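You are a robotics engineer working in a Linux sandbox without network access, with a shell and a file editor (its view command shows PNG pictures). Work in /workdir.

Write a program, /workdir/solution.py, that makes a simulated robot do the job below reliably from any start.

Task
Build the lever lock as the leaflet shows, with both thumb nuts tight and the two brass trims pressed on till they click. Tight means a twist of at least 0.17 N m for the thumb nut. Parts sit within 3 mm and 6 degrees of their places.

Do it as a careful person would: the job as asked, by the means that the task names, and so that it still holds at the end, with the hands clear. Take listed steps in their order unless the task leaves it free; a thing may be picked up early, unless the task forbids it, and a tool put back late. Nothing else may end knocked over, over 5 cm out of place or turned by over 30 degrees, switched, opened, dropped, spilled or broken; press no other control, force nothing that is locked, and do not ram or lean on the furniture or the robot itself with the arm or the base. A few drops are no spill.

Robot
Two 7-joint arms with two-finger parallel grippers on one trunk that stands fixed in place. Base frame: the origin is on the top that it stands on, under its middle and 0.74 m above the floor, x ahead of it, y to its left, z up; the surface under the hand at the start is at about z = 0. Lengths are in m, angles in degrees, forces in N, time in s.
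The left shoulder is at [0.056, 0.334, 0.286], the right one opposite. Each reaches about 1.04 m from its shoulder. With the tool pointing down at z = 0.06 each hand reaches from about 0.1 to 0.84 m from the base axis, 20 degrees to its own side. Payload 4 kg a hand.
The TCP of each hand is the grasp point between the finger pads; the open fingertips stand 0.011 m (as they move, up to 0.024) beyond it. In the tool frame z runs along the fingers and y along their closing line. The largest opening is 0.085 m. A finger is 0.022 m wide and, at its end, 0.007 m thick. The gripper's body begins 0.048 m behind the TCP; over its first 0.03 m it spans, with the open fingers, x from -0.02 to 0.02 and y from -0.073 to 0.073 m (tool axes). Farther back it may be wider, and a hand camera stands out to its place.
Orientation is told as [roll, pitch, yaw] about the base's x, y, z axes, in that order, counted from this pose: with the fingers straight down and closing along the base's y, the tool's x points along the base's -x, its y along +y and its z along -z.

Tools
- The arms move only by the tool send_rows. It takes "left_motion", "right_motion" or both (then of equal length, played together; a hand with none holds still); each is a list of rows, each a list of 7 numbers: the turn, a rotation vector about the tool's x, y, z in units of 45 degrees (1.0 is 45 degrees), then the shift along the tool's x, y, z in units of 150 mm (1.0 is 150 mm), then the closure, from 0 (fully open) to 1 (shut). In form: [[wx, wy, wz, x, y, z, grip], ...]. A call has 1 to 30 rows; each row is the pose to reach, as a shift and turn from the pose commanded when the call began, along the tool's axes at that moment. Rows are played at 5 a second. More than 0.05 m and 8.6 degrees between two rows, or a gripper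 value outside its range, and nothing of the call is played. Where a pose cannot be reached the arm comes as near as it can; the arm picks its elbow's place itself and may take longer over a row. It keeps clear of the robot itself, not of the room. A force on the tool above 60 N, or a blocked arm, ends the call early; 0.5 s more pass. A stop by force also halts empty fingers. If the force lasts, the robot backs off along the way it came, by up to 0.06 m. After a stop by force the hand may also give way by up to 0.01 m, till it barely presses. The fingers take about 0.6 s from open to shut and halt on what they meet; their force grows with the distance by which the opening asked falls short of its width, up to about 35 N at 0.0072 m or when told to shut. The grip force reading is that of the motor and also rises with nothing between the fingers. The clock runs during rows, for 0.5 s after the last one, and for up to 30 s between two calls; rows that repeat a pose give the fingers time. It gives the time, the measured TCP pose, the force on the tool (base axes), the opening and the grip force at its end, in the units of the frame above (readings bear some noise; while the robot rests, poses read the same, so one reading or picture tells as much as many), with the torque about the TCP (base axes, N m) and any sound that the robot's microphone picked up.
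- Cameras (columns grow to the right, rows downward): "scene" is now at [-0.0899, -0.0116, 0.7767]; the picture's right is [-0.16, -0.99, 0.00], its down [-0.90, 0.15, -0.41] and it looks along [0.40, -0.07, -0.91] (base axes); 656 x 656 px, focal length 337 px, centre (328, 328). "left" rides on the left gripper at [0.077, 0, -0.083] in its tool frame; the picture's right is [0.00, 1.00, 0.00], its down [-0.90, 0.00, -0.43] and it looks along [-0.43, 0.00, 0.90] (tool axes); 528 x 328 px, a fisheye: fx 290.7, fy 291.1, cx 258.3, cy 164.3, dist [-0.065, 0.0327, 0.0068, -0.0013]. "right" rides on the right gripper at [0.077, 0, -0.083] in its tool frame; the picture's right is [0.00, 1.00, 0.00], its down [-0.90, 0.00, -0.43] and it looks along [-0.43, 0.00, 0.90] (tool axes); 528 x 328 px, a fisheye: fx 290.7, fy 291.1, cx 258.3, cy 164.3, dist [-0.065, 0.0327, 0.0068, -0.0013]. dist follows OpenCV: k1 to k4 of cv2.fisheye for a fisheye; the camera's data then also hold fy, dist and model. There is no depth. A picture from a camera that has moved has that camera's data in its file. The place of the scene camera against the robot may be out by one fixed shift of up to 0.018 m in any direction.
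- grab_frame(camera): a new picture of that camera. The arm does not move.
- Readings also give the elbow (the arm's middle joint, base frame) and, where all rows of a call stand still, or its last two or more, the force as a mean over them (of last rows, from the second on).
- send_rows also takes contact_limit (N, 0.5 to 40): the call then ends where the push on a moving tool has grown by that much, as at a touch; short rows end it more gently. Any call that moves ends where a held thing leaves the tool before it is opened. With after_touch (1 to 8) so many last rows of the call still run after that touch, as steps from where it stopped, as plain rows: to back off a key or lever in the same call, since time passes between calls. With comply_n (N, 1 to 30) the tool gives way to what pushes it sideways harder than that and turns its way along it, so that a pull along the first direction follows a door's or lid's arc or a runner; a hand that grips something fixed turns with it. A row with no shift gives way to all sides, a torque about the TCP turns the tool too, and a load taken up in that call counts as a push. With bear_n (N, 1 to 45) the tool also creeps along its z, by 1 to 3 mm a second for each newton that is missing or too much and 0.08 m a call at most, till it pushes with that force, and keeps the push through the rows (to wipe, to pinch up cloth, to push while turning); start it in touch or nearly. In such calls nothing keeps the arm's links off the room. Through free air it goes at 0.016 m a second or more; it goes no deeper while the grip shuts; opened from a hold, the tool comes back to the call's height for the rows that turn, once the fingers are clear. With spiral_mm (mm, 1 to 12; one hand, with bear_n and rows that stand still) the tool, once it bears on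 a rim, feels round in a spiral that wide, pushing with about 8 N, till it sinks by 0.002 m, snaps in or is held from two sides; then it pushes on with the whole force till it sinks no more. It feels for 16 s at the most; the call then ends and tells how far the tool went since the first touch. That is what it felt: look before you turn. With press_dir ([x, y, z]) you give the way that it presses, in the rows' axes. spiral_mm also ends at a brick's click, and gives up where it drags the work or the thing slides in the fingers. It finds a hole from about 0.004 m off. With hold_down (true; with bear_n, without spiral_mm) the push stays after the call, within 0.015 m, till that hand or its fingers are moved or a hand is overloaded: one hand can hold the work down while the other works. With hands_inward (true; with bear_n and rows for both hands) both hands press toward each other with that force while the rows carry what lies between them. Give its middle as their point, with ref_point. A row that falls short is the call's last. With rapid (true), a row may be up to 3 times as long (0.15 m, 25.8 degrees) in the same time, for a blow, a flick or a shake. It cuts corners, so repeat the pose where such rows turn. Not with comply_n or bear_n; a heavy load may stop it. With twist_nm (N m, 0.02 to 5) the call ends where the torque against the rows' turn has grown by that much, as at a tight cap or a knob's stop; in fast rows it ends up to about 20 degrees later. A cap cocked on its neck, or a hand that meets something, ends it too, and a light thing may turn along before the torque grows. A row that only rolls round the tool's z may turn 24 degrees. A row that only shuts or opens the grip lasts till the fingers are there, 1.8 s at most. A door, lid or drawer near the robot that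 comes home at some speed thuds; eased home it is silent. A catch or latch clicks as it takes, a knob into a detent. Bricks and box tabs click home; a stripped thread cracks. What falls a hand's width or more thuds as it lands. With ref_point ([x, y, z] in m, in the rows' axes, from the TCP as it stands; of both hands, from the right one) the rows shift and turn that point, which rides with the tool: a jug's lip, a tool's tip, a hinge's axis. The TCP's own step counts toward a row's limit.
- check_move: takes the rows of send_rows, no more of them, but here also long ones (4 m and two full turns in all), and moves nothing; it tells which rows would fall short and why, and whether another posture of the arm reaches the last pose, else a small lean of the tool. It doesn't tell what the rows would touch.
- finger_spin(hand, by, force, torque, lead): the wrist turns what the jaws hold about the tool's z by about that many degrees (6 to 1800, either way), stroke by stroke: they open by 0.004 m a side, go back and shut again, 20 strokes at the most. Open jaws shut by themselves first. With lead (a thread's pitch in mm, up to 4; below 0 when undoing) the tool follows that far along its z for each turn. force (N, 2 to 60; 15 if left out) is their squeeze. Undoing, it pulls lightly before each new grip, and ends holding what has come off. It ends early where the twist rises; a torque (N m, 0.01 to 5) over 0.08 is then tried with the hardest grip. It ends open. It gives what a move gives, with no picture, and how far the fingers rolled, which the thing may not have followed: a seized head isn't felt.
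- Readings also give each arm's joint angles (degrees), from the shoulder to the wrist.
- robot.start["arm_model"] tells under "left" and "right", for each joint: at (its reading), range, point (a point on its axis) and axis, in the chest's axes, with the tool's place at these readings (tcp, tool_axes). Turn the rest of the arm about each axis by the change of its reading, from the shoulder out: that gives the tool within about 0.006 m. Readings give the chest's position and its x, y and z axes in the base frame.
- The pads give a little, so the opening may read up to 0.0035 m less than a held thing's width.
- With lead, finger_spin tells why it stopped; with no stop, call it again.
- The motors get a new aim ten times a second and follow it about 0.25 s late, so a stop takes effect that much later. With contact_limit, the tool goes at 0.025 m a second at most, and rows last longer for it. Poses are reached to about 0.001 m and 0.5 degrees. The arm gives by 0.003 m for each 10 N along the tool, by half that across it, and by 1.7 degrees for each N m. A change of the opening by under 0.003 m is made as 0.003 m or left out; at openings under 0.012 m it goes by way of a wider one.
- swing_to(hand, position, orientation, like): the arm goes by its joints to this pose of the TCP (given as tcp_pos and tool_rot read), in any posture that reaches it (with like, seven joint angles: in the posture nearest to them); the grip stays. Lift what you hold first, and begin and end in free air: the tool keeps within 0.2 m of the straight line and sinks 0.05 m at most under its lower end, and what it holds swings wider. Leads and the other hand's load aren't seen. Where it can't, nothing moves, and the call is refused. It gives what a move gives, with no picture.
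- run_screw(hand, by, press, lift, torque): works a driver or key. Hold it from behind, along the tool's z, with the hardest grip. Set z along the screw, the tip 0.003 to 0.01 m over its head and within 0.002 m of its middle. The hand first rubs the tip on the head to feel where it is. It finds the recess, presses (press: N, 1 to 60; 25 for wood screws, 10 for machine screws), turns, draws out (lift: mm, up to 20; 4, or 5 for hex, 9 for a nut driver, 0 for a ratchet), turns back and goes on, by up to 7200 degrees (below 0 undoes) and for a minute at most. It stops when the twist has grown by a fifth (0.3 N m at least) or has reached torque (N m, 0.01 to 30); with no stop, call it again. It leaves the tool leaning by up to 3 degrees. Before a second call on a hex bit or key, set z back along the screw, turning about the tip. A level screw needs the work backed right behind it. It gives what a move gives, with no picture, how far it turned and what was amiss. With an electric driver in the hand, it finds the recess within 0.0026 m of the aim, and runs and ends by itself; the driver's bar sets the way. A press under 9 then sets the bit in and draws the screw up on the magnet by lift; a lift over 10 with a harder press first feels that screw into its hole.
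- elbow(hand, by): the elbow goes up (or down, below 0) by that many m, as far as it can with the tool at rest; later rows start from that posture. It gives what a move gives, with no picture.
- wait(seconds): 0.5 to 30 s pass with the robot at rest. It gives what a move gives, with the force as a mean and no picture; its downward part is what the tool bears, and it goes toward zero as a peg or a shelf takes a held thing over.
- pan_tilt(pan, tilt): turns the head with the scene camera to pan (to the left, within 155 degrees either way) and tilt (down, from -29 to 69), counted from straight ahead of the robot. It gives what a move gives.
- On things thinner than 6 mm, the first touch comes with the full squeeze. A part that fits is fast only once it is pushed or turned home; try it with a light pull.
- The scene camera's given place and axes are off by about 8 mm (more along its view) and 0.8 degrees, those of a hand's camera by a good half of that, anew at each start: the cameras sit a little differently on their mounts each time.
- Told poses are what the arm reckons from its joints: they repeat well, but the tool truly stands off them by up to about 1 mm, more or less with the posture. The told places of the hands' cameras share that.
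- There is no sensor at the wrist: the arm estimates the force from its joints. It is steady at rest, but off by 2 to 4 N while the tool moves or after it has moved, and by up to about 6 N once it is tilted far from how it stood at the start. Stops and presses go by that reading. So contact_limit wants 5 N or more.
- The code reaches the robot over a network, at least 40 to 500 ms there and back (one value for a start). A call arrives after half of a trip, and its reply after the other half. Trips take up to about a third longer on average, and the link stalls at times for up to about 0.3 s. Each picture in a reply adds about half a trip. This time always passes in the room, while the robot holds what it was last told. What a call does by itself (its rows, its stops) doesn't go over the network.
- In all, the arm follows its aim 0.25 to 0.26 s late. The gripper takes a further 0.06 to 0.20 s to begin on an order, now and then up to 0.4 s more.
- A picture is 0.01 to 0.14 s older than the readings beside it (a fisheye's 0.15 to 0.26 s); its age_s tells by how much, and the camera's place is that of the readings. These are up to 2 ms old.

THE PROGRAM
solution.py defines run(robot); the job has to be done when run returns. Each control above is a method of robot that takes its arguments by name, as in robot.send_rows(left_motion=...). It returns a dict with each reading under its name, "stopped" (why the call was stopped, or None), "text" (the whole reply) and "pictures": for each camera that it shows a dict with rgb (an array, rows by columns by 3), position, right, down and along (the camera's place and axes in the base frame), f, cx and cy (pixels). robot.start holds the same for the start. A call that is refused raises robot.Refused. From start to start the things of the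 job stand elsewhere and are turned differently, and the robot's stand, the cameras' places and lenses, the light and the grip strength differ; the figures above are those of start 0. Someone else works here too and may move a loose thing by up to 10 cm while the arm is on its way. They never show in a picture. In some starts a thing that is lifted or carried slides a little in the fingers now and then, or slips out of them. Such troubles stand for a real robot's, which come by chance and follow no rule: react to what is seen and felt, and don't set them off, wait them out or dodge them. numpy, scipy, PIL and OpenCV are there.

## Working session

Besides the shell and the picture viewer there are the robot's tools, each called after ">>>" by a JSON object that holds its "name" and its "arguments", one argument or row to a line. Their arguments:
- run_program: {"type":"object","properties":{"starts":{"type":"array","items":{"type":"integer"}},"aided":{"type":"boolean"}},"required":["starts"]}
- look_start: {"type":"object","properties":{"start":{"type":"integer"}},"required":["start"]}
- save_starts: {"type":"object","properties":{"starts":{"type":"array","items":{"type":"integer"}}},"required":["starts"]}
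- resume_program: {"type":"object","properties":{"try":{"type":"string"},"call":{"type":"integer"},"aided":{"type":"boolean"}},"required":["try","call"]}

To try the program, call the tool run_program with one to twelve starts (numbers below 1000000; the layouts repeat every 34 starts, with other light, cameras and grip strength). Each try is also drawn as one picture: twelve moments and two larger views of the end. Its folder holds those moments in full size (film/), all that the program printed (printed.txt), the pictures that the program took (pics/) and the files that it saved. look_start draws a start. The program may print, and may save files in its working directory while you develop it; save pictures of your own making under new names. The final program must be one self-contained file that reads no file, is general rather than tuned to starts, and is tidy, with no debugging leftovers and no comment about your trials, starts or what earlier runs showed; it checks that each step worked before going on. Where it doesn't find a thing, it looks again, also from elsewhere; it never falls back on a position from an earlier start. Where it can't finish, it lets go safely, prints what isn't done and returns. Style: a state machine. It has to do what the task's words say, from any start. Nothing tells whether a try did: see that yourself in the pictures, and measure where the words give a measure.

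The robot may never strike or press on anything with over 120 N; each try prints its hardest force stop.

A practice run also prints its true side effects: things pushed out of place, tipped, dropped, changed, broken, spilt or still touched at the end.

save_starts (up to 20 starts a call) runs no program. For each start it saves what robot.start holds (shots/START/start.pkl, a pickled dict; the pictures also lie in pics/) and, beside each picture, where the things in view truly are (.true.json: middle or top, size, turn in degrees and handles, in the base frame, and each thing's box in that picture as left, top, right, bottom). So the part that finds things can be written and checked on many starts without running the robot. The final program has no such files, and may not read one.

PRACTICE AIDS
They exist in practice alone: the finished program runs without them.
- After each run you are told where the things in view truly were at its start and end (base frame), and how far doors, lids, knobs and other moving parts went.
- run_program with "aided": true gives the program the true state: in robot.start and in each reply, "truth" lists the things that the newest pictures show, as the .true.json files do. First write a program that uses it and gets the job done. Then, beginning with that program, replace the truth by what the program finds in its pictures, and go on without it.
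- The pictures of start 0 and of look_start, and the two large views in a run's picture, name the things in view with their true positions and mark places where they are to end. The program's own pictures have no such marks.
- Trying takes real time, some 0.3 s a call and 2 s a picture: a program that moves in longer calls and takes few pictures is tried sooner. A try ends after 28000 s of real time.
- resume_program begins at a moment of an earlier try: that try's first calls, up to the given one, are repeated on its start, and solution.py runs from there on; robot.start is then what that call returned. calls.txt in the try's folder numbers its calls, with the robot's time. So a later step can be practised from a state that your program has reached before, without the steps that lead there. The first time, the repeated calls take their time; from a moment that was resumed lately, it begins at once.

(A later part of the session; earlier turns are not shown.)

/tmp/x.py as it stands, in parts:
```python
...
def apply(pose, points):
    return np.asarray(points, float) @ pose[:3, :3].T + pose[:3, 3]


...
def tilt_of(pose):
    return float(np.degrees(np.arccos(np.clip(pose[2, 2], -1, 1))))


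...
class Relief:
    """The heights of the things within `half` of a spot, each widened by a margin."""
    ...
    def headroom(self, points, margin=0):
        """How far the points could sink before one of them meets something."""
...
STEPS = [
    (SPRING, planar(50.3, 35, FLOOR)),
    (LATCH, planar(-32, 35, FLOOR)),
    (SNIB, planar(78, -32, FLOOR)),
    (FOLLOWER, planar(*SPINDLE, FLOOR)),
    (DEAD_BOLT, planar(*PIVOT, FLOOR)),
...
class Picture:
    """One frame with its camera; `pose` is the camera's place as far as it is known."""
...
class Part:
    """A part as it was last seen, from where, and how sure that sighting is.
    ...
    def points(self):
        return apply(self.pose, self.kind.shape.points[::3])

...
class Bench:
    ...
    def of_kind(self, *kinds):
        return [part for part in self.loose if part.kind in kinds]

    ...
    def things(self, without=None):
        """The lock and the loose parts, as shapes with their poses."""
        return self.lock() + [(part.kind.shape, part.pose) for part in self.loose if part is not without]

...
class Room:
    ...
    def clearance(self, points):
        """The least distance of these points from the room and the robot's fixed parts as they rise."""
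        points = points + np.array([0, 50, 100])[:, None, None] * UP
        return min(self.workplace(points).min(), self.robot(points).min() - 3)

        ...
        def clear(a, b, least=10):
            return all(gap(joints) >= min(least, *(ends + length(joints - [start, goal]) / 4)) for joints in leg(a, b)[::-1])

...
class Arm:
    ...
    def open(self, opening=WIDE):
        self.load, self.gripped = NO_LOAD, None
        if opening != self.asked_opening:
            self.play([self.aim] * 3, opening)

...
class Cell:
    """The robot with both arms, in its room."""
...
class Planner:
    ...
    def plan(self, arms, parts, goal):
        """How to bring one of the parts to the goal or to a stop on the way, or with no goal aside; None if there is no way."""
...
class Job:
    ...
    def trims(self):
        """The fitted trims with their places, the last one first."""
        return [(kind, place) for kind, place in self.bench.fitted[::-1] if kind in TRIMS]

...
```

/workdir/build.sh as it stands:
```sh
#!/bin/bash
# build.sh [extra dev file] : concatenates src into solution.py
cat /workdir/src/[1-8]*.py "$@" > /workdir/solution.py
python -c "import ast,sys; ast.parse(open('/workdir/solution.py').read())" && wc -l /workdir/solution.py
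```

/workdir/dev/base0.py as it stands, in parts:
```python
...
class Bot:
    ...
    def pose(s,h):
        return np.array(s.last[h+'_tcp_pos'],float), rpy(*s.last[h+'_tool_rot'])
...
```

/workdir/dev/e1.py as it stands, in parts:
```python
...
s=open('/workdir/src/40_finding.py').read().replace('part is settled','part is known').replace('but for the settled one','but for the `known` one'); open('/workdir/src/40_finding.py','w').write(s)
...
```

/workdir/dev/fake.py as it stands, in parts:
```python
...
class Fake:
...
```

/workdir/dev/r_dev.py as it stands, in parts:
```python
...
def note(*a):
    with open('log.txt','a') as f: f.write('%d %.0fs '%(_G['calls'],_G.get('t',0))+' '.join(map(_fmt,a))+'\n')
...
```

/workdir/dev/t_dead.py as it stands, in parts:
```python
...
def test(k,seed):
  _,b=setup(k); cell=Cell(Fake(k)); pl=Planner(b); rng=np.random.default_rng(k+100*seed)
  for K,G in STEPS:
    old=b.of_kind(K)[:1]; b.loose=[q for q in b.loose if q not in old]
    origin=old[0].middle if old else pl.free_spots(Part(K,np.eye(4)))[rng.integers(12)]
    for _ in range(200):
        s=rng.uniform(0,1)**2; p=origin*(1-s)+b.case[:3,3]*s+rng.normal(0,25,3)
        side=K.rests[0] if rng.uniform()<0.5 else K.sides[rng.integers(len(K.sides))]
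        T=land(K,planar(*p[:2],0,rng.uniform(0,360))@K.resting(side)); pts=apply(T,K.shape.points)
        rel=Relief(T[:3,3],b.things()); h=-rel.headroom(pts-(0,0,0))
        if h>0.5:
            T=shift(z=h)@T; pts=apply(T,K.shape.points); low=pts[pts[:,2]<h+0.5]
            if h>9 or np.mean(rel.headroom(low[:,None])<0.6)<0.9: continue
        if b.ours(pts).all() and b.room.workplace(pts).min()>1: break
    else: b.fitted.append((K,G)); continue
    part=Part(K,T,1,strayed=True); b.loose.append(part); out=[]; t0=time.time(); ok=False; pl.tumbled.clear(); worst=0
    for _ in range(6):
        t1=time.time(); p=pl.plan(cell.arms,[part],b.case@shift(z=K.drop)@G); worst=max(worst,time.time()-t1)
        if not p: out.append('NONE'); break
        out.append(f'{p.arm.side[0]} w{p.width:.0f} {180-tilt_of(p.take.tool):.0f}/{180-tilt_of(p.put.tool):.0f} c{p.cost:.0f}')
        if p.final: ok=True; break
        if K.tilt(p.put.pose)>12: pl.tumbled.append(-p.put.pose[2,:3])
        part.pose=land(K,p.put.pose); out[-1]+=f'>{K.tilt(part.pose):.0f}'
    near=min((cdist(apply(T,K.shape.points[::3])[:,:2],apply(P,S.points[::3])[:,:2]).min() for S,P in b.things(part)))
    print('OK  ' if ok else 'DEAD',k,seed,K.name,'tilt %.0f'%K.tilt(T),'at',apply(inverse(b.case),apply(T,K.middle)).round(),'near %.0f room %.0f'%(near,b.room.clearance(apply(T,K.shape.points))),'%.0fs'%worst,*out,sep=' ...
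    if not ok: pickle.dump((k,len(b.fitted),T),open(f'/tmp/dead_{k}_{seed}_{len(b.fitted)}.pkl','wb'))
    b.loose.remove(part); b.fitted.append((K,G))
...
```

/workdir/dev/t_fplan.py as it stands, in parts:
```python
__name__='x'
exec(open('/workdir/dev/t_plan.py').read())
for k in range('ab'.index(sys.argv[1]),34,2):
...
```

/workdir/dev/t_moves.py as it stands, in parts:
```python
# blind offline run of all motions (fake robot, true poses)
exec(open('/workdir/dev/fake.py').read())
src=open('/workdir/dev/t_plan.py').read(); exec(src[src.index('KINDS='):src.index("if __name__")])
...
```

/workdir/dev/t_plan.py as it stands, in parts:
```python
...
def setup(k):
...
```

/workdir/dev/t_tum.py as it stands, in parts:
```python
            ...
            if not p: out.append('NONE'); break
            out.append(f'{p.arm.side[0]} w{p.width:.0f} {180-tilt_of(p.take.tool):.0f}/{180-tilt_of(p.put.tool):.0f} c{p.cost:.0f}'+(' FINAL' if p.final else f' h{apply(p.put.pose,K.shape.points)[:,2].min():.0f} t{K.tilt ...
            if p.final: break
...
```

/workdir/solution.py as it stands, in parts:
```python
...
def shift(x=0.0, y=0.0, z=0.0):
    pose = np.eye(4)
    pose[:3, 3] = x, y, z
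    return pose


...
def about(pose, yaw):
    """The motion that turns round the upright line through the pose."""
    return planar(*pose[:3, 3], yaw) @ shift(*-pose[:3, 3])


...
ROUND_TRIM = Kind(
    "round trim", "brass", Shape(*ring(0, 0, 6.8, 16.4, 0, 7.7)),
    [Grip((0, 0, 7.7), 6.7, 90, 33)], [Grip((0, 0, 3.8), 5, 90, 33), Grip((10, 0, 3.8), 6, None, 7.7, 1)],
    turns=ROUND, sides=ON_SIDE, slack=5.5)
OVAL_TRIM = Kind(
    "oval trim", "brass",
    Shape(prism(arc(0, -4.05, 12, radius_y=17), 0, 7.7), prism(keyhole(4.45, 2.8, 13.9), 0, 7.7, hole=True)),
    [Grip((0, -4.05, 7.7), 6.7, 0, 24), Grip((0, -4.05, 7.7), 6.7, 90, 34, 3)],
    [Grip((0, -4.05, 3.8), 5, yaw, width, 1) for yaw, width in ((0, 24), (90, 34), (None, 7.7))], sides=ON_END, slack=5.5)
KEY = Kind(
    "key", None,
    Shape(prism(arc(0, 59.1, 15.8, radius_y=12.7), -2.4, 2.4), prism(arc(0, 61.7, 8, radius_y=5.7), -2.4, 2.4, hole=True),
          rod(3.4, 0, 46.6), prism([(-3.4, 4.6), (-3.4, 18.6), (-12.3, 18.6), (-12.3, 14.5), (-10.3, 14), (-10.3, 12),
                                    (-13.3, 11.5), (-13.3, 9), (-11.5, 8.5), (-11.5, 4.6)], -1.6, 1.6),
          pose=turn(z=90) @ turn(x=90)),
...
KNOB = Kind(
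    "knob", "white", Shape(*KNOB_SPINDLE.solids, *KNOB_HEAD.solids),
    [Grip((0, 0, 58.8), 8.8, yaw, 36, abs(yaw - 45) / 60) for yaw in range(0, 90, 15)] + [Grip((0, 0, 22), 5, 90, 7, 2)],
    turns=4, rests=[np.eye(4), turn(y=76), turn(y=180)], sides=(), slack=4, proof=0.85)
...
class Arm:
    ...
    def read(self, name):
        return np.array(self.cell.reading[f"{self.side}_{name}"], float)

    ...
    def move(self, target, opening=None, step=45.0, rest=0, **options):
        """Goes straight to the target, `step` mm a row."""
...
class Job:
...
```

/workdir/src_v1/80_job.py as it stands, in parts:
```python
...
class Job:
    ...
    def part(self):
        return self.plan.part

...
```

```bash
cd /workdir && cat src/50_limb.py src/25_parts.py
```

```text
# ----------------------------------------------------------------------------------------------
# The arms' kinematics, and routes that keep clear of the workplace and the robot
# ----------------------------------------------------------------------------------------------

class Trouble(Exception):
    """A step did not go as planned."""


class NoWay(Trouble):
    """No safe motion was found; nothing has been touched."""


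class Slipped(Trouble):
    """The part is no longer between the fingers."""


class Stuck(Exception):
    """The job cannot be finished."""


def tool_at(point, yaw, lean=0.0):
    """A tool pose that points down; a positive lean tips the wrist toward the hand's camera."""
    return planar(*point, yaw) @ turn(y=-lean) @ DOWN


def between(start, end, share):
    pose = start @ turn(*rotation_vector(inverse(start) @ end) * share)
    pose[:3, 3] = start[:3, 3] + (end[:3, 3] - start[:3, 3]) * share
    return pose


def zyz(rotation, flipped=False):
    """Three angles about z, y and z again; `flipped` picks the set whose middle angle is negative."""
    r, sign = rotation, -1 if flipped else 1
    return np.degrees([np.arctan2(sign * r[1, 2], sign * r[0, 2]), sign * np.arccos(np.clip(r[2, 2], -1, 1)),
                       np.arctan2(sign * r[2, 1], -sign * r[2, 0])])


class Limb:
    """One arm's joints, from the model that the robot tells."""

    def __init__(self, model, chest):
        self.points, self.axes = (np.array(model["point"]) + chest) * 1000, unit(np.array(model["axis"]))
        self.at, self.limit = np.array(model["at"]), np.array(model["range"])[:, 1]
        self.tool = shift(*(np.array(model["tcp"]) + chest) * 1000)
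        self.tool[:3, :3] = Rotation.from_matrix(np.array(model["tool_axes"]).T).as_matrix()
        sign = -np.sign(self.axes[0, 2])
        self.signs = np.array([-sign, 1, sign, 1, sign, 1, sign])
        self.shoulder = np.r_[self.points[0, :2], self.points[1, 2]]
        self.upper = abs((self.points[3] - self.points[1]) @ self.axes[2])
        self.fore = abs((self.points[5] - self.points[3]) @ self.axes[4])
        self.hand = abs((self.tool[:3, 3] - self.points[5]) @ self.axes[6])

    def frames(self, joints):
        """Each joint's point and axis, and the tool's pose."""
        motion, points, axes = np.eye(4), [], []
        for point, axis, angle in zip(self.points, self.axes, joints - self.at):
            points.append(apply(motion, point))
            axes.append(motion[:3, :3] @ axis)
            step = turn(*axis * angle)
            step[:3, 3] = point - step[:3, :3] @ point
            motion = motion @ step
        return np.array(points), np.array(axes), motion @ self.tool

    def bearing(self, point):
        return float(np.degrees(np.arctan2(*(point[:2] - self.shoulder[:2])[::-1])))

    def bend(self, tool):
        """The elbow's angle for this tool pose; 0 or 180 where it is out of reach."""
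        span = length(tool[:3, 3] - self.hand * tool[:3, 2] - self.shoulder)
        cosine = (span ** 2 - self.upper ** 2 - self.fore ** 2) / (2 * self.upper * self.fore)
        return float(np.degrees(np.arccos(np.clip(cosine, -1, 1))))

    def sketch(self, tool, swivel=0.0):
        """Rough joint angles for the pose, with the elbow swung aside by `swivel` from straight up."""
        bend = self.bend(tool)
        way = unit(tool[:3, 3] - self.hand * tool[:3, 2] - self.shoulder)
        up = turn(*way * swivel)[:3, :3] @ unit(UP - way * way[2])
        rise = np.arctan2(self.fore * np.sin(np.radians(bend)), self.upper + self.fore * np.cos(np.radians(bend)))
        z, y = np.cos(rise) * way + np.sin(rise) * up, np.cross(up, way)
        upper = np.c_[np.cross(y, z), y, z]
        shoulder = min(zyz(upper), zyz(upper, flipped=True), key=lambda angles: abs(angles[2]))
        wrist = zyz((upper @ turn(y=bend)[:3, :3]).T @ (tool @ turn(z=180))[:3, :3])
        return np.r_[shoulder, bend, wrist] * self.signs

    def solve(self, joints, tool):
        """The joint angles next to the given ones that reach the pose."""
        for _ in range(3):
            points, axes, now = self.frames(joints)
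            slopes = np.r_[np.radians(np.cross(axes, now[:3, 3] - points)).T, 5 * axes.T]
            error = np.r_[tool[:3, 3] - now[:3, 3], 5 * rotation_vector(tool @ inverse(now))]
            joints = joints + slopes.T @ np.linalg.solve(slopes @ slopes.T + 0.01 * np.eye(6), error)
        return joints

    def easy(self, joints, care=1.0):
        """Whether the posture keeps away from the joints' ends and from a straight elbow or wrist, by this much care."""
        within = np.all(np.abs(joints) <= self.limit - 1 - care * np.array([9, 4, 9, 1.5, 9, 4, 11]))
        return bool(within and joints[3] >= 10 + 12 * care and joints[5] >= 10 + 4 * care)

    def within(self, joints):
        return self.easy(joints, 0)


# Balls (x, y, z, radius) round the hand, in the tool's axes; the last five stand for the wide open fingers.
HAND_BALLS = np.array([(0, 0, -260, 48), (0, 0, -210, 45), (0, 0, -160, 43), (0, 0, -115, 42),
                       (58, 22, -155, 30), (58, -22, -155, 30), (80, 0, -100, 22), (-42, 0, -102, 26),
                       (0, 50, -75, 26), (0, -50, -75, 26), (0, 48, -15, 30), (0, -48, -15, 30), (0, 0, 0, 26)])
TRAVEL_HEIGHT, CARRY_HEIGHT = 110, 30
LEAFLET_FOOT, LEAFLET_SLOPE, LEAFLET_TOP, WALL = 234, np.radians(30), 262, 440


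def hand_balls(tool, load=NO_LOAD):
    balls = np.r_[HAND_BALLS, load]
    return np.c_[apply(tool, balls[:, :3]), balls[:, 3]]


def arm_balls(limb, joints, load=NO_LOAD):
    """Balls round the upper arm (the first seven), the forearm (the next five), the hand and its load."""
    points, _, tool = limb.frames(joints)
    return np.r_[np.c_[np.linspace(points[1], points[3], 7), np.full(7, 58)],
                 np.c_[np.linspace(points[3], points[5], 6)[1:], np.full(5, 54)], hand_balls(tool, load)]


def ball_gap(first, second):
    return float((cdist(first[:, :3], second[:, :3]) - first[:, 3:] - second[:, 3]).min())


def raised(tool, load=NO_LOAD, height=TRAVEL_HEIGHT + 4):
    """The pose straight above this one from which hand and load pass over all that lies on the bench."""
    balls = hand_balls(tool, load)
    return shift(z=max(0.0, height - (balls[:, 2] - balls[:, 3]).min())) @ tool


def corner(*gaps):
    """The distance from a corner, given the distances from its faces."""
    return length(np.maximum(np.stack(gaps, -1), 0)) + np.minimum(np.max(gaps, 0), 0)


class Room:
    """What stands round the case (wall, leaflets, the neighbours' kits) and the robot's fixed parts."""

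    def __init__(self, case, limbs):
        self.back = inverse(case)
        self.posts = [((0, 0), 24, 900), ((0, 0), 49, 45), ((0, 0), 36, 100), *((limb.shoulder[:2], 50, 335) for limb in limbs)]

    def workplace(self, points):
        """Each point's distance from the workplace's fixed things."""
        x, y, z = np.moveaxis(apply(self.back, points), -1, 0)
        before = (LEAFLET_FOOT - y) * np.cos(LEAFLET_SLOPE) + z * np.sin(LEAFLET_SLOPE)
        beside = np.min([np.abs(x - 2) - 218, 425 - x, x + 620], 0)
        leaflets = corner(np.maximum(before, z - LEAFLET_TOP), beside)
        return np.min([WALL - y, leaflets, corner(410 - x, z - 50), corner(x + 560, z - 130)], 0)

    def robot(self, points):
        """Each point's distance from the arms' feet and from the trunk with its plate and leaning mast."""
        x, y, z = np.moveaxis(points, -1, 0)
        plate = corner(np.abs(x + 19) - 92, np.abs(y) - 27, np.abs(z - 100) - 7)
        mast = corner(np.hypot(x + 0.28 * (z - 106), y) - 22, 100 - z)
        return np.min([plate, mast, *(corner(length(points[..., :2] - place) - radius, z - top)
                                      for place, radius, top in self.posts)], 0)

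    def clearance(self, points):
        """The least distance of these points from the room and the robot's fixed parts as they rise."""
        points = points + np.array([0, 50, 100])[:, None, None] * UP
        return min(self.workplace(points).min(), self.robot(points).min() - 3)

    def aloft(self, tool, load):
        """The pose, this one or straight above it, from which the hand can swing off clear of the workplace."""
        for pose in (shift(z=z) @ tool for z in range(0, 201, 20)):
            balls = hand_balls(pose, load)
            if (self.workplace(balls[:, :3]) - balls[:, 3]).min() > 12:
                return pose
        return tool

    def in_sight(self, eye, points, balls):
        """Which points are hidden from the eye neither by the room nor by the robot."""
        rays = np.linspace(points, eye, 30)[1:-5]
        gaps = [self.robot(rays), self.workplace(rays), *(length(rays - ball[:3]) - ball[3] for ball in balls)]
        return np.min(gaps, (0, 1)) > 0

    def gap(self, balls):
        """An arm's least distance from the room, the robot's fixed parts and itself."""
        centres, radii = balls[:, :3], balls[:, 3]
        return min((self.workplace(centres) - radii).min(), (self.robot(centres[3:]) - radii[3:]).min(),
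                   ball_gap(balls[:5], balls[12:]))

    def stance(self, limb, tools, roomy=False):
        """Postures along the tool poses, taken one after the other; None if there are no easy, clear ones.

        If `roomy`, there must be space to spare, even for wide open fingers."""
        gap, balls = (20, slice(None)) if roomy else (4, slice(-5))
        for swivel in 0, 12, -12, 25, -25, 40, -40:
            if not all(limb.easy(limb.sketch(tool, swivel)) for tool in (tools[-1], tools[0])):
                continue
            path = [limb.solve(limb.sketch(tools[0], swivel), tools[0])]
            for start, end in zip(tools, tools[1:]):
                path += [limb.solve(path[-1], between(start, end, 0.5))]
                path += [limb.solve(path[-1], end)]
            if all(limb.easy(joints) and self.gap(arm_balls(limb, joints)[balls]) >= gap for joints in path):
                return path
        return None

    def route(self, limb, start, goal, load=NO_LOAD, other=None, effort=2500):
        """Postures to swing through from start to goal, and the balls swept; None if there is no way."""
        def gap(joints):
            balls = arm_balls(limb, joints, load)
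            return min(self.gap(balls), np.inf if other is None else ball_gap(balls, other) - 20,
                       (balls[:, 2] - balls[:, 3]).min() - TRAVEL_HEIGHT + 20)

        def leg(a, b):
            return np.linspace(a, b, int(np.abs(b - a).max() / 5) + 3)

        def clear(a, b, least=10):
            return all(gap(joints) >= min(least, *(ends + length(joints - [start, goal]) / 4)) for joints in leg(a, b)[::-1])

        ends = np.array([gap(start), gap(goal)]) - 2
        plain = (way for way in self._detours(limb, start, goal, (200, 340, 480)) if all(clear(*ab, 15) for ab in zip(way, way[1:])))
        way = next(plain, None) or self._explore(limb, start, goal, clear, effort)
        if way is None:
            return None
        return ([joints for ab in zip(way, way[1:]) for joints in self._hops(limb, *ab)],
                np.concatenate([arm_balls(limb, joints, load) for ab in zip(way, way[1:]) for joints in leg(*ab)]))

    @staticmethod
    def _explore(limb, start, goal, clear, effort):
        """A way of clear legs, found by growing a tree of postures from each end; None if the trees do not meet."""
        random, trees = np.random.default_rng(), ([[start]], [[goal]])
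        for count in range(effort):
            point = limb.shoulder + apply(turn(z=random.uniform(0, 360)), random.uniform((80, 0, -130), (480, 0, 280)))
            aim = limb.sketch(tool_at(point, *random.uniform((0, -30), (360, 30))), random.uniform(-50, 50))
            branch = min(trees[count % 2], key=lambda branch: length(branch[-1] - aim))
            step = branch[-1] + (aim - branch[-1]) * min(1, random.uniform(15, 90) / length(aim - branch[-1]))
            if limb.within(step) and clear(branch[-1], step):
                trees[count % 2].append([*branch, step])
                rest = min(trees[1 - count % 2], key=lambda branch: length(branch[-1] - step))
                if clear(rest[-1], step):
                    left, way = [*branch, step, *rest[::-1]][::-1 if count % 2 else 1], [start]
                    while len(left) > 1:
                        left = left[next((k for k in range(len(left) - 1, 1, -1) if clear(left[0], left[k])), 1):]
                        way.append(left[0])
                    return way
        return None

    def skim(self, limb, start, goal, load, points, relief):
        """Postures a short way apart that take these points of hand and load just over the relief, from above the
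        start to above the goal, and the balls swept; None if there is no such way."""
        def gap(joints):
            return min(self.gap(arm_balls(limb, joints, load)[:-len(load) - 5]),
                       8 + self.clearance(apply(limb.frames(joints)[2], points[::9])))

        ends = [gap(joints) - 2 for joints in (start, goal)]
        steepest = max(180 - tilt_of(limb.frames(joints)[2]) for joints in (start, goal)) + 12
        for way in self._detours(limb, start, goal, (90,)):
            legs = [np.linspace(a, b, 4 * int(self._stride(limb, a, b) / 45 + 1) + 1)[1:] for a, b in zip(way, way[1:])]
            path = np.concatenate([[start], *legs])
            tools = np.array([limb.frames(joints)[2] for joints in path])
            if max(180 - tilt_of(tool) for tool in tools) > steepest:
                continue
            swept = points @ tools[:, :3, :3].transpose(0, 2, 1) + tools[:, None, :3, 3]
            heights = tools[:, 2, 3] + np.maximum(CARRY_HEIGHT - swept[..., 2].min(1), 10 - relief.headroom(swept, 12))
            stops = [limb.solve(path[k], shift(z=heights[max(k - 4, 0):k + 5].max() - tools[k, 2, 3]) @ tools[k])
                     for k in range(0, len(path), 4)]
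            if all(limb.within(joints) and gap(joints) >= min(15, *np.add(ends, length(joints - [stops[0], stops[-1]]) / 3))
                   for joints in stops):
                return stops, np.concatenate([arm_balls(limb, joints, load) for joints in stops])
        return None

    @staticmethod
    def _stride(limb, start, goal):
        """About how many mm the hand and its load travel in a swing."""
        tools = [limb.frames(joints)[2] for joints in np.linspace(start, goal, 5)]
        return sum(apart(a, b) @ (1, 1.3) for a, b in zip(tools, tools[1:]))

    @staticmethod
    def tucked(limb, joints, radius, height):
        """The posture with the hand upright at this radius and height, facing the way that these joints do."""
        bearing = np.radians(limb.bearing(limb.frames(joints)[0][5]))
        point = [*limb.shoulder[:2] + radius * np.array([np.cos(bearing), np.sin(bearing)]), height]
        return np.r_[limb.sketch(tool_at(point, 0))[:6], joints[6]]

    def _detours(self, limb, start, goal, heights):
        """Sequences of postures from start to goal, the shortest first."""
        ways = [[start, goal]]
        radii = [length(limb.frames(joints)[0][5, :2] - limb.shoulder[:2]) for joints in (start, goal)]
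        for radius, height in itertools.product((None, 420, 300, 220, 170, 130), heights):
            a, b = (self.tucked(limb, joints, radius or min(own, 620), height) for joints, own in zip((start, goal), radii))
            ways += [start, (a + b) / 2, goal], [start, a, goal], [start, b, goal], [start, a, b, goal]
        return sorted((way for way in ways if all(map(limb.within, way[1:-1]))),
                      key=lambda way: np.abs(np.diff(way, axis=0)).max(1).sum())

    def _hops(self, limb, start, goal):
        """Splits a swing until the tool keeps near the straight line in each part."""
        middle = (start + goal) / 2
        a, b, c = (limb.frames(joints)[2][:3, 3] for joints in (start, middle, goal))
        if length(b - (a + c) / 2) < 120 and b[2] > min(a[2], c[2]) - 25:
            return [goal]
        return self._hops(limb, start, middle) + self._hops(limb, middle, goal)


# ----------------------------------------------------------------------------------------------
# The kit's parts, each in axes of its own with z up as it sits in the lock
# ----------------------------------------------------------------------------------------------

UPRIGHT, OVER = [np.eye(4)], [turn(x=180)]
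ON_SIDE, ON_END = [turn(x=90), turn(x=-90)], [turn(y=90), turn(y=-90)]

# A point that the pads must cover, how far past it they may reach, their closing direction (None for along z)
# and the part's width there.
Grip = collections.namedtuple("Grip", "point depth yaw width cost", defaults=[0.0])


class Kind:
    """A kind of part.

    `twins` are the turns that leave the part looking the same. `rests` are its attitudes on the bench, the usual
    one first; after a fall it may lie on any of its `sides`, and may then be taken by the `rescue` grips too.
    `drop` is how far over its seat it is let go, where the fingers cannot follow it down; if it meets something
    more than `slack` above that, it has not gone in. It comes down from at least `entry` above, and on a slant
    from `berth` along the case's x, to pass what stands close by its seat. A picture has to bear it out by
    `proof` for it to count as seated."""

    def __init__(self, name, colour, shape, grips=(), rescue=(), turns=1, flip=None,
                 rests=UPRIGHT, sides=OVER + ON_SIDE + ON_END, drop=0.0, slack=1.5, entry=4.0, berth=0.0, proof=1.15):
        self.name, self.colour, self.shape, self.grips, self.rescue = name, colour, shape, grips, rescue
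        self.turns, self.drop, self.slack, self.entry, self.berth, self.proof = turns, drop, slack, entry, berth, proof
        self.middle = (shape.points.min(0) + shape.points.max(0)) / 2
        self.radius = float(length(shape.points - self.middle).max())
        self.twins = [turn(z=360 / turns * k) for k in range(turns)]
        if flip:
            self.twins += [self.turned(*flip) @ twin for twin in self.twins]
        self.rests, self.sides = [self.resting(attitude) for attitude in rests], []
        for side in (*rests, *sides):
            if all((old @ twin)[2, :3] @ side[2, :3] < 0.9 for old in self.sides for twin in self.twins):
                self.sides.append(side)

    def turned(self, x=0.0, y=0.0, z=0.0):
        """The turn by this rotation vector round the part's middle."""
        return shift(*self.middle) @ turn(x, y, z) @ shift(*-self.middle)

    def resting(self, attitude):
        """The pose in this attitude with the middle over the origin and the lowest point at z = 0."""
        x, y, _ = apply(attitude, self.middle)
        return shift(-x, -y, -apply(attitude, self.shape.points)[:, 2].min()) @ attitude

    def tilt(self, pose):
        """How far the part in this pose leans from upright."""
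        return min(tilt_of(pose @ twin) for twin in self.twins)


def lever(name, notch, gate):
    outline = np.r_[[(-50.9, 12.9), (-50.9, -12.9), (-25, -12.9), (-19, notch), (-9, notch), (-3.5, -12.9), (0, -12.9)],
                    arc(0, 0, 12, -70, 70), [(0, 12.9)]]
    window = [(-40, -4.3), (-32, -4.3), (-32, gate - 2), (-25, gate - 2), (-25, -4.3), (-17, -4.3),
              (-17, 4.3), (-25, 4.3), (-25, gate + 2), (-32, gate + 2), (-32, 4.3), (-40, 4.3)]
    shape = Shape(prism(outline, 0, LEVER), disc(0, 0, 3.95, 0, LEVER, hole=True), prism(window, 0, LEVER, hole=True))
    edges = (-48, 90, 26, 1), (-36, 90, 26, 0.5), (-26, 90, 26, 0.3), (-1, 90, 26, 1), (-19.5, 0, 63, 2)
    rescue = [*(Grip((x, 0, z), 7, *edge) for x, *edge in edges for z in (0, LEVER)),
              *(Grip((x, y, 2), 8, None, LEVER, 1) for x, y in ((-46, 0), (7, 0), (-30, 8), (-30, -8), (-8, 8), (-8, -6)))]
    return Kind(f"{name} lever", name, shape, [Grip((-36, 0, LEVER), 7, 90, 26)], rescue,
                sides=OVER + ON_SIDE, drop=2.5, slack=1.2)


LEVER = 4.0
ROUND = 24
LEVERS = [lever("red", -11.2, 1.4), lever("blue", -8.1, -2.05), lever("yellow", -10.1, 0.4),
          lever("green", -11.8, 2.25), lever("purple", -8.8, -0.75)]
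SPRING = Kind(
    "spring", "coil", Shape(disc(0, 0, 6.4, -16, 16), pose=shift(z=6.4) @ turn(y=90)),
    [Grip((x, 0, 6.4), 5.6, 90, 12.8, abs(x) / 8) for x in (0, 2, -2, 10, -10)] + [Grip((0, 0, 6.4), 5.4, 0, 32, 3)],
    turns=2, sides=ON_END, drop=3, slack=2.5, berth=-5, proof=0.75)
LATCH = Kind(
    "latch bolt", "brass",
    Shape(prism([(-63.4, 9.9), (-51.1, -9.9), (-30.4, -9.9), (-30.4, 9.9)], 0, 17.9),
          block(-30.4, 53.9, -3.9, 3.9, 0, 15.8), block(53.9, 61.9, -17.7, 9.8, 0, 15.8)),
    [Grip((x, 0, 15.8), 13.8, 90, 8, abs(x + 4) / 20) for x in (-6, 8, 22)] + [Grip((-40, 0, 17.9), 15, 90, 19.8, 4)],
    [Grip((x, 0, 8), 7, yaw, width, abs(x + 4) / 20) for x in (-16, -4, 12, 28, 40) for yaw, width in ((90, 8), (None, 15.8))],
    sides=OVER + ON_SIDE, slack=2.6)
SNIB = Kind(
    "snib", "orange",
    Shape(block(-16.8, -2.7, -8.9, 8.9, 0, 20), block(-2.7, 2.7, -5, 5, 0, 20), block(2.7, 11.1, -10.8, 10.8, 0, 20)),
    [Grip((-2.85, 0, 20), 16, 0, 28), Grip((6, 0, 20), 16, 90, 21.6, 3)],
    [Grip((-2.85, 0, 10), 7, 0, 28), Grip((6, 0, 10), 7, 90, 21.6), Grip((-11, 0, 10), 5, 90, 17.8, 1),
     Grip((-2.85, 0, 10), 7, None, 20)], flip=(180, 0, 0), slack=6, proof=0.95)
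# The follower's hub has eight flats; taken across its corners it would roll between the pads.
FOLLOWER = Kind(
    "follower", "black",
    Shape(disc(0, 0, 10.9, 0, 22), block(-4.5, 4.5, -4.5, 4.5, 0, 22, hole=True),
          prism(apply(turn(z=114), np.c_[rectangle(10.3, 31, -3.45, 3.45), np.zeros(4)])[:, :2], 6.4, 16.2)),
    [Grip((0, 0, 22), 16, yaw, 21.8) for yaw in (45, 0)],
    [*(Grip((0, 0, 11), 7, yaw, 21.8) for yaw in (45, 0)), Grip((0, 0, 11), 7, None, 22, 1),
     *(Grip((0, 0, z), 4, yaw, 21.8, 1) for z in (1.5, 20.5) for yaw in (92, 114, 136))], proof=0.95)
DEAD_BOLT = Kind(
    "dead bolt", "steel",
    Shape(block(-87, -54, -13.9, 13.9, 0, 17.6), block(-54, 12.2, -12, 12, 0, 3.8), disc(0, 0, 3.85, 0, 3.8, hole=True),
          block(-37.9, -33.2, -2.8, 2.8, 3.8, 24.8)),
    [Grip((x, 0, 17.6), 14.6, 90, 28, cost) for x, cost in ((-56, 0), (-70, 1), (-85, 2))]
    + [Grip((-35.5, 0, 24.8), 12, yaw, 5, 4) for yaw in (0, 90)],
    [Grip((x, 0, 9), 7, yaw, width) for x in (-62, -78) for yaw, width in ((90, 28), (None, 17.6))],
    sides=OVER + ON_SIDE, slack=6, proof=0.95)
SLEEVE = Kind(
    "sleeve", "white", Shape(*ring(0, 0, 3.5, 7.15, 0, 24.7)),
    [Grip((0, 0, 24.7), 16.7, 90, 14.3), Grip((0, 0, 16), 5, 90, 14.3, 1.5)], [Grip((0, 0, 12.3), 5, None, 24.7, 2)],
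    turns=ROUND, flip=(180, 0, 0), rests=UPRIGHT + ON_END[:1], drop=10, slack=4, proof=0.85)
BARREL = Kind(
    "key barrel", "brass",
    Shape(prism(np.r_[arc(0, 0, 8.9, -75.4, 255.4), arc(0, 0, 4, 235.8, -55.8)], 0, 22)),
    [Grip((0, 0, 22), 16, yaw, 17.8, abs(yaw) / 40) for yaw in (0, 20, -20, 40, -40)],
    [*(Grip((0, 0, 14), 6, yaw, 17.8) for yaw in range(0, 180, 20)), Grip((0, 0, 11), 6, None, 22, 2)],
    flip=(0, 180, 0), proof=0.95)
HANDLE = block(-36, 5.2, 5.2, 19, PLATE, 16.5)
COVER = Kind(
    "clear plate", None,
    Shape(block(-79.4, 79.4, -59.4, 59.4, 0, PLATE), block(-76.4, 76.4, -56.4, 56.4, PLATE - 0.01, PLATE, hole=True),
          HANDLE, *ring(*SPINDLE, 17.4, 19.7, PLATE, 4.5),
          prism(arc(-22, -38.1, 14.5, radius_y=19.55), PLATE, 4.5),
          prism(arc(-22, -38.1, 12.55, radius_y=17.6), PLATE, 4.5, hole=True),
          disc(*SPINDLE, 6.85, PLATE - 0.01, PLATE, hole=True),
          *(disc(x, y, 3.46, PLATE - 0.01, PLATE, hole=True) for x, y in STUDS), spacing=2, opaque=Shape(HANDLE)),
    [Grip((-6, 12.1, 16.5), 11.5, 90, 13.8), Grip((-15.4, 12.1, 16.5), 11.5, 0, 41.2, 2)],
    sides=(), slack=3.5, entry=STUD_TOP - RIM)
NUT = Kind(
    "thumb nut", "brass", Shape(disc(0, 0, 7, 0, 3), disc(0, 0, 11.6, 3, 13), disc(0, 0, 3.2, 0, 13, hole=True)),
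    [Grip((0, 0, 13), 10.5, 90, 23.4)], [Grip((0, 0, 8), 6, 90, 23.4), Grip((0, 0, 6.5), 6, None, 13, 1)],
    turns=ROUND, slack=9)
ROUND_TRIM = Kind(
    "round trim", "brass", Shape(*ring(0, 0, 6.8, 16.4, 0, 7.7)),
    [Grip((0, 0, 7.7), 6.7, 90, 33)], [Grip((0, 0, 3.8), 5, 90, 33), Grip((10, 0, 3.8), 6, None, 7.7, 1)],
    turns=ROUND, sides=ON_SIDE, slack=5.5)
OVAL_TRIM = Kind(
    "oval trim", "brass",
    Shape(prism(arc(0, -4.05, 12, radius_y=17), 0, 7.7), prism(keyhole(4.45, 2.8, 13.9), 0, 7.7, hole=True)),
    [Grip((0, -4.05, 7.7), 6.7, 0, 24), Grip((0, -4.05, 7.7), 6.7, 90, 34, 3)],
    [Grip((0, -4.05, 3.8), 5, yaw, width, 1) for yaw, width in ((0, 24), (90, 34), (None, 7.7))], sides=ON_END, slack=5.5)
KEY = Kind(
    "key", None,
    Shape(prism(arc(0, 59.1, 15.8, radius_y=12.7), -2.4, 2.4), prism(arc(0, 61.7, 8, radius_y=5.7), -2.4, 2.4, hole=True),
          rod(3.4, 0, 46.6), prism([(-3.4, 4.6), (-3.4, 18.6), (-12.3, 18.6), (-12.3, 14.5), (-10.3, 14), (-10.3, 12),
                                    (-13.3, 11.5), (-13.3, 9), (-11.5, 8.5), (-11.5, 4.6)], -1.6, 1.6),
          pose=turn(z=90) @ turn(x=90)),
    [Grip((0, 0, 54), 6, 0, 4.8), *(Grip((x, 0, 59.1), 5, 90, 31.6, 3 + abs(x) / 2) for x in (0, 2.4, -2.4))],
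    [Grip((x, 0, z), 5.6, 90, 6.8, (34 - z) / 10) for x in (3.4, -3.4) for z in (31, 34)]
    + [Grip((x, 0, 11), 3.8, 90, 16.7, 2) for x in (1.6, -1.6)],
    rests=ON_END, sides=(), slack=4)
KNOB_SPINDLE = Shape(block(-3.5, 3.5, -3.5, 3.5, 0, 34.6), spacing=0.6)
KNOB_HEAD = Shape(lathe(0, 0, [(10, 34.6), (10, 37.5), (6.3, 39), (6.3, 46.8), (13.5, 49.8), (17.2, 53.8), (18.1, 58.8),
                               (17, 63.8), (14, 66.8), (9, 68)]))
KNOB = Kind(
    "knob", "white", Shape(*KNOB_SPINDLE.solids, *KNOB_HEAD.solids),
    [Grip((0, 0, 58.8), 8.8, yaw, 36, abs(yaw - 45) / 60) for yaw in range(0, 90, 15)] + [Grip((0, 0, 22), 5, 90, 7, 2)],
    turns=4, rests=[np.eye(4), turn(y=76), turn(y=180)], sides=(), slack=4, proof=0.85)

TRIMS = [OVAL_TRIM, ROUND_TRIM]
FELT = [NUT, KEY]
# Turned over in this way, a lever differs only by its notch and gate, and the follower by its square hole.
TURNED_OVER = {**{kind: kind.turned(x=180) for kind in LEVERS}, FOLLOWER: shift(z=22) @ turn(z=2 * 114) @ turn(x=180)}
PITCH = 1.0
TIGHT = 0.2
KNOB_PLAY = 13

BOARD = 8.0
LEVER_BOARD = Kind(
    "lever board", None,
    Shape(block(-137, 137, -50, 50, 0, BOARD),
          *(block(x - 28, x + 28, y - 8, y + 8, BOARD, 16) for x, y in ((-94, -28), (0, -28), (94, -28), (-94, 28), (0, 28))),
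          *(disc(x, y, 1.8, BOARD, 14) for x in (82, 106) for y in (20, 36)), spacing=4))
KEY_BOARD = Kind(
    "key board", None,
    Shape(block(-30, 91, -83, 28, 0, BOARD), block(-14, 14, -17.5, 14.5, BOARD, 33),
          block(47, 75, -14, 14, BOARD, 33), block(57, 65, -4, 4, BOARD, 33, hole=True),
          disc(0, -61, 2.8, BOARD, 18), disc(61, -61, 2.8, BOARD, 18), spacing=2.5))
BOARDS = [LEVER_BOARD, KEY_BOARD]
KEY_STAND = shift(0, 1, BOARD)


# ----------------------------------------------------------------------------------------------
# The leaflet: the parts in their order, with their places in the case's axes
# ----------------------------------------------------------------------------------------------

LID = RIM + PLATE
STEPS = [
    (SPRING, planar(50.3, 35, FLOOR)),
    (LATCH, planar(-32, 35, FLOOR)),
    (SNIB, planar(78, -32, FLOOR)),
    (FOLLOWER, planar(*SPINDLE, FLOOR)),
    (DEAD_BOLT, planar(*PIVOT, FLOOR)),
    *((kind, planar(*PIVOT, FLOOR + 3.8 + LEVER * layer)) for layer, kind in enumerate(LEVERS)),
    *((SLEEVE, planar(*stud, FLOOR)) for stud in STUDS),
    (BARREL, planar(*KEYHOLE, FLOOR)),
    (COVER, planar(0, 0, RIM)),
    *((NUT, planar(*stud, LID)) for stud in STUDS),
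    (OVAL_TRIM, planar(*KEYHOLE, LID)),
    (ROUND_TRIM, planar(*SPINDLE, LID)),
    (KEY, planar(*KEYHOLE, FLOOR)),
    (KNOB, planar(*SPINDLE, FLOOR + 3)),
]
```

```bash
cd /workdir && cat > dev/r_mend.py <<'EOF'


# ---- mending tests ----
_START=int(os.getcwd().split('start')[-1])
_MODE={627:'round',628:'oval',629:'round',630:'oval',631:'twist',632:'twist',633:'ovallate'}.get(_START)
_press0,_done0,_centre0=Job.press,Job.note_done,Job.centre
_FAKED=[]
def press(self):
    want={'round':ROUND_TRIM,'oval':OVAL_TRIM,'ovallate':OVAL_TRIM}.get(_MODE)
    if want is self.trims[0][0] and not _FAKED:
        _FAKED.append(1); self.cell.sounds['snap']+=1; note('INJECT fake snap',want.name); return self.choose
    return _press0(self)
def note_done(self):
    if _FAKED==[1] and self.kind is {'round':KNOB,'oval':KEY,'ovallate':KNOB}[_MODE]:
        _FAKED.append(2); self.cell.sounds['pop']+=1; note('INJECT fake pop')
    return _done0(self)
def centre(self):
    nxt=_centre0(self)
    if _MODE=='twist':
        arm=self.arm; base=arm.aim
        def step(label,poses):
            if self.cell.sounds['pop']: return
            for p in poses: arm.move(p,step=1,rest=1)
            note('EXP',label,dict(self.cell.sounds),arm.read('ft_force'),arm.twist,(arm.tool-base)[:3,3])
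        for dz in (2,5):
            low=shift(z=-dz)@base
            step('down%d'%dz,[low]); step('twist+',[about(self.goal,10)@low]); step('twist-',[about(self.goal,-10)@low]); step('back',[low,base])
        for d in (1.5,3):
            for v in ((d,0),(-d,0),(0,d),(0,-d)):
                step('side %s'%(v,),[shift(*v,0)@base]); step(' lift',[shift(*v,4)@base]); step(' back',[shift(0,0,4)@base,base])
        arm.move(base,step=1,rest=1)
    return nxt
Job.press,Job.note_done,Job.centre=press,note_done,centre
EOF
./build.sh dev/r_dev.py dev/r_mend.py && cp -r src src_v13 && cat dev/t_plan.py | head -40; cat dev/mem.sh
```

```text
3062 /workdir/solution.py
exec(open('/workdir/dev/tools.py').read())
KINDS={K.name:K for K in [s[0] for s in STEPS]+BOARDS}
class A: pass
def setup(k):
    d=pickle.load(open(f'/workdir/dev/bench/{k}.pkl','rb')); C=d['case']; b=Bench(C,room_of(k,C))
    b.loose=[Part(KINDS[n],T,w) for n,T,w,_ in d['loose']]
    for K,T,t in true_poses(k):
        if K in (SPRING,BARREL,KEY) or (K is KNOB and t<5) or K in LEVERS:
            T=shift(z=-apply(T,K.shape.points)[:,2].min())@T if apply(T,K.shape.points)[:,2].min()<2 else T
            b.loose=[p for p in b.loose if p.kind is not K]+[Part(K,T)]
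    s=pickle.load(open(f'/workdir/shots/{k}/start.pkl','rb')); c=A(); c.arms=[]
    for h in ('left','right'):
        a=A(); a.side=h; a.limb=Limb(s['arm_model'][h],np.array(s['chest position'])); c.arms.append(a)
    return c,b
if __name__=='__main__':
  for k in (list(map(int,sys.argv[1:])) if sys.argv[1] not in 'ab' else range('ab'.index(sys.argv[1]),34,2)):
    c,b=setup(k); P=Planner(b); out=[]; t0=time.time()
    for K,G in STEPS:
        parts=b.of_kind(K)
        if parts:
            p=parts[0]; txt=''; t1=time.time()
            for _ in range(3):
                pl=P.plan(c.arms,parts,b.case@shift(z=K.drop)@G)
                if pl is None: txt+='NONE'; break
                txt+='%s%.0f/%.0f'%(pl.arm.side[0],pl.cost,180-tilt_of(pl.put.tool))
                p=pl.part
                if pl.final: break
                txt+='>'; p.pose=pl.put.pose
            if time.time()-t1>8: txt+='(%.0fs)'%(time.time()-t1)
            if 'NONE' in txt or 's' in txt or '>' in txt or pl.cost>5 or len(sys.argv)<3 and sys.argv[1] not in 'ab': out.append(K.name.replace(' lever','')+':'+txt)
            b.loose.remove(p)
        b.fitted.append((K,G))
    print(k,'%.0fs'%(time.time()-t0),*out,flush=True)
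#!/bin/bash
while true; do echo "$(date +%T) $(free -m | awk '/Mem/{print $3,$7}') $(ps -eo rss,pcpu,comm | awk '/python/{printf "%d/%d ",$1/1024,$2}')" >> /workdir/mem.log; sleep 60; done
```

```bash
cd /workdir && cat > dev/t_moved.py <<'EOF'
# a part on the bare bench is shifted by up to 10 cm: does the planner get it to its seat?
exec(open('/workdir/dev/fake.py').read())
src=open('/workdir/dev/t_plan.py').read(); exec(src[src.index('KINDS='):src.index("if __name__")])
Arm.picture=lambda s,f: Picture(f,s.side,s.tool,s.opening)
def test(k,seed):
  _,b=setup(k); cell=Cell(Fake(k)); pl=Planner(b); rng=np.random.default_rng(k+100*seed)
  for K,G in STEPS:
    old=b.of_kind(K)[:1]; b.loose=[q for q in b.loose if q not in old]
    if old and old[0].points[:,2].min()<3:
      best=None
      for _ in range(6):
        a=rng.uniform(0,2*np.pi); r=rng.uniform(50,100); T=shift(r*np.cos(a),r*np.sin(a),0)@about(old[0].pose@shift(*K.middle),rng.uniform(-30,30))@old[0].pose
        pts=apply(T,K.shape.points)
        near=min((cdist(pts[::3,:2],apply(P,S.points[::3])[:,:2]).min() for S,P in b.things()))
        room=b.room.clearance(pts)
        if near>10 and room>5 and Relief(T[:3,3],b.things()).headroom(pts)>-1.5 and (best is None or room<best[2]): best=(T,near,room)
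      if best and best[2]<110:
        T,near,room=best; part=Part(K,T,1); b.loose.append(part); out=[]; ok=False; worst=0; pl.tumbled.clear()
        for _ in range(4):
            t1=time.time(); p=pl.plan(cell.arms,[part],b.case@shift(z=K.drop)@G); worst=max(worst,time.time()-t1)
            if not p: out.append('NONE'); break
            out.append(f'{p.arm.side[0]} w{p.width:.0f} {180-tilt_of(p.take.tool):.0f}/{180-tilt_of(p.put.tool):.0f} c{p.cost:.0f}')
            if p.final: ok=True; break
            part.pose=p.put.pose
        print('OK  ' if ok else 'DEAD',k,seed,K.name,apply(T,K.middle).round(),'near %.0f room %.0f'%(near,room),'%.0fs'%worst,*out,sep=' | ',flush=True)
        if not ok: pickle.dump((k,len(b.fitted),T),open(f'/tmp/moved_{k}_{seed}_{len(b.fitted)}.pkl','wb'))
        b.loose.remove(part)
      else: print('far ',k,seed,K.name,flush=True)
    b.fitted.append((K,G))
if __name__=='__main__':
  for seed in range(3):
    for k in range(34): test(k,seed)
EOF
nohup nice -n 19 python dev/t_moved.py > /tmp/moved.log 2>&1 &
sleep 45; cat /tmp/moved.log
```

```text
far  0 0 spring
far  0 0 latch bolt
OK   | 0 | 0 | snib | [555. 188.  10.] | near 108 room 68 | 0s | l w28 0/0 c1
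OK   | 0 | 0 | follower | [ 26. 113.  11.] | near 163 room 50 | 0s | r w22 0/0 c2
OK   | 0 | 0 | dead bolt | [111. 256.  12.] | near 158 room 17 | 27s | r w28 0/0 c12
OK   | 0 | 0 | sleeve | [ 246. -493.   12.] | near 53 room 21 | 1s | r w14 5/5 c3
OK   | 0 | 0 | sleeve | [ 158. -237.   12.] | near 25 room 75 | 1s | l w14 0/0 c2
OK   | 0 | 0 | key barrel | [141.  -6.  11.] | near 63 room 56 | 0s | r w18 0/0 c1
OK   | 0 | 0 | clear plate | [ 187. -391.    8.] | near 79 room 8 | 2s | r w14 20/20 c5
far  0 0 thumb nut
far  0 0 thumb nut
OK   | 0 | 0 | oval trim | [501. 138.   4.] | near 98 room 24 | 0s | l w34 0/0 c3
OK   | 0 | 0 | round trim | [150.  45.   4.] | near 83 room 60 | 0s | l w33 0/0 c0
OK   | 0 | 0 | knob | [ 454. -456.   12.] | near 49 room 36 | 8s | r w36 21/60 c8 | l w36 0/0 c1
far  1 0 spring
OK   | 1 | 0 | latch bolt | [358. 351.   9.] | near 113 room 43 | 0s | l w8 0/0 c3
OK   | 1 | 0 | snib | [495. 152.  10.] | near 40 room 38 | 0s | l w28 0/0 c1
OK   | 1 | 0 | follower | [433.  75.  11.] | near 32 room 64 | 0s | l w22 0/0 c1
far  1 0 dead bolt
OK   | 1 | 0 | sleeve | [ 517. -494.   12.] | near 61 room 19 | 1s | r w14 0/0 c1
far  1 0 sleeve
```

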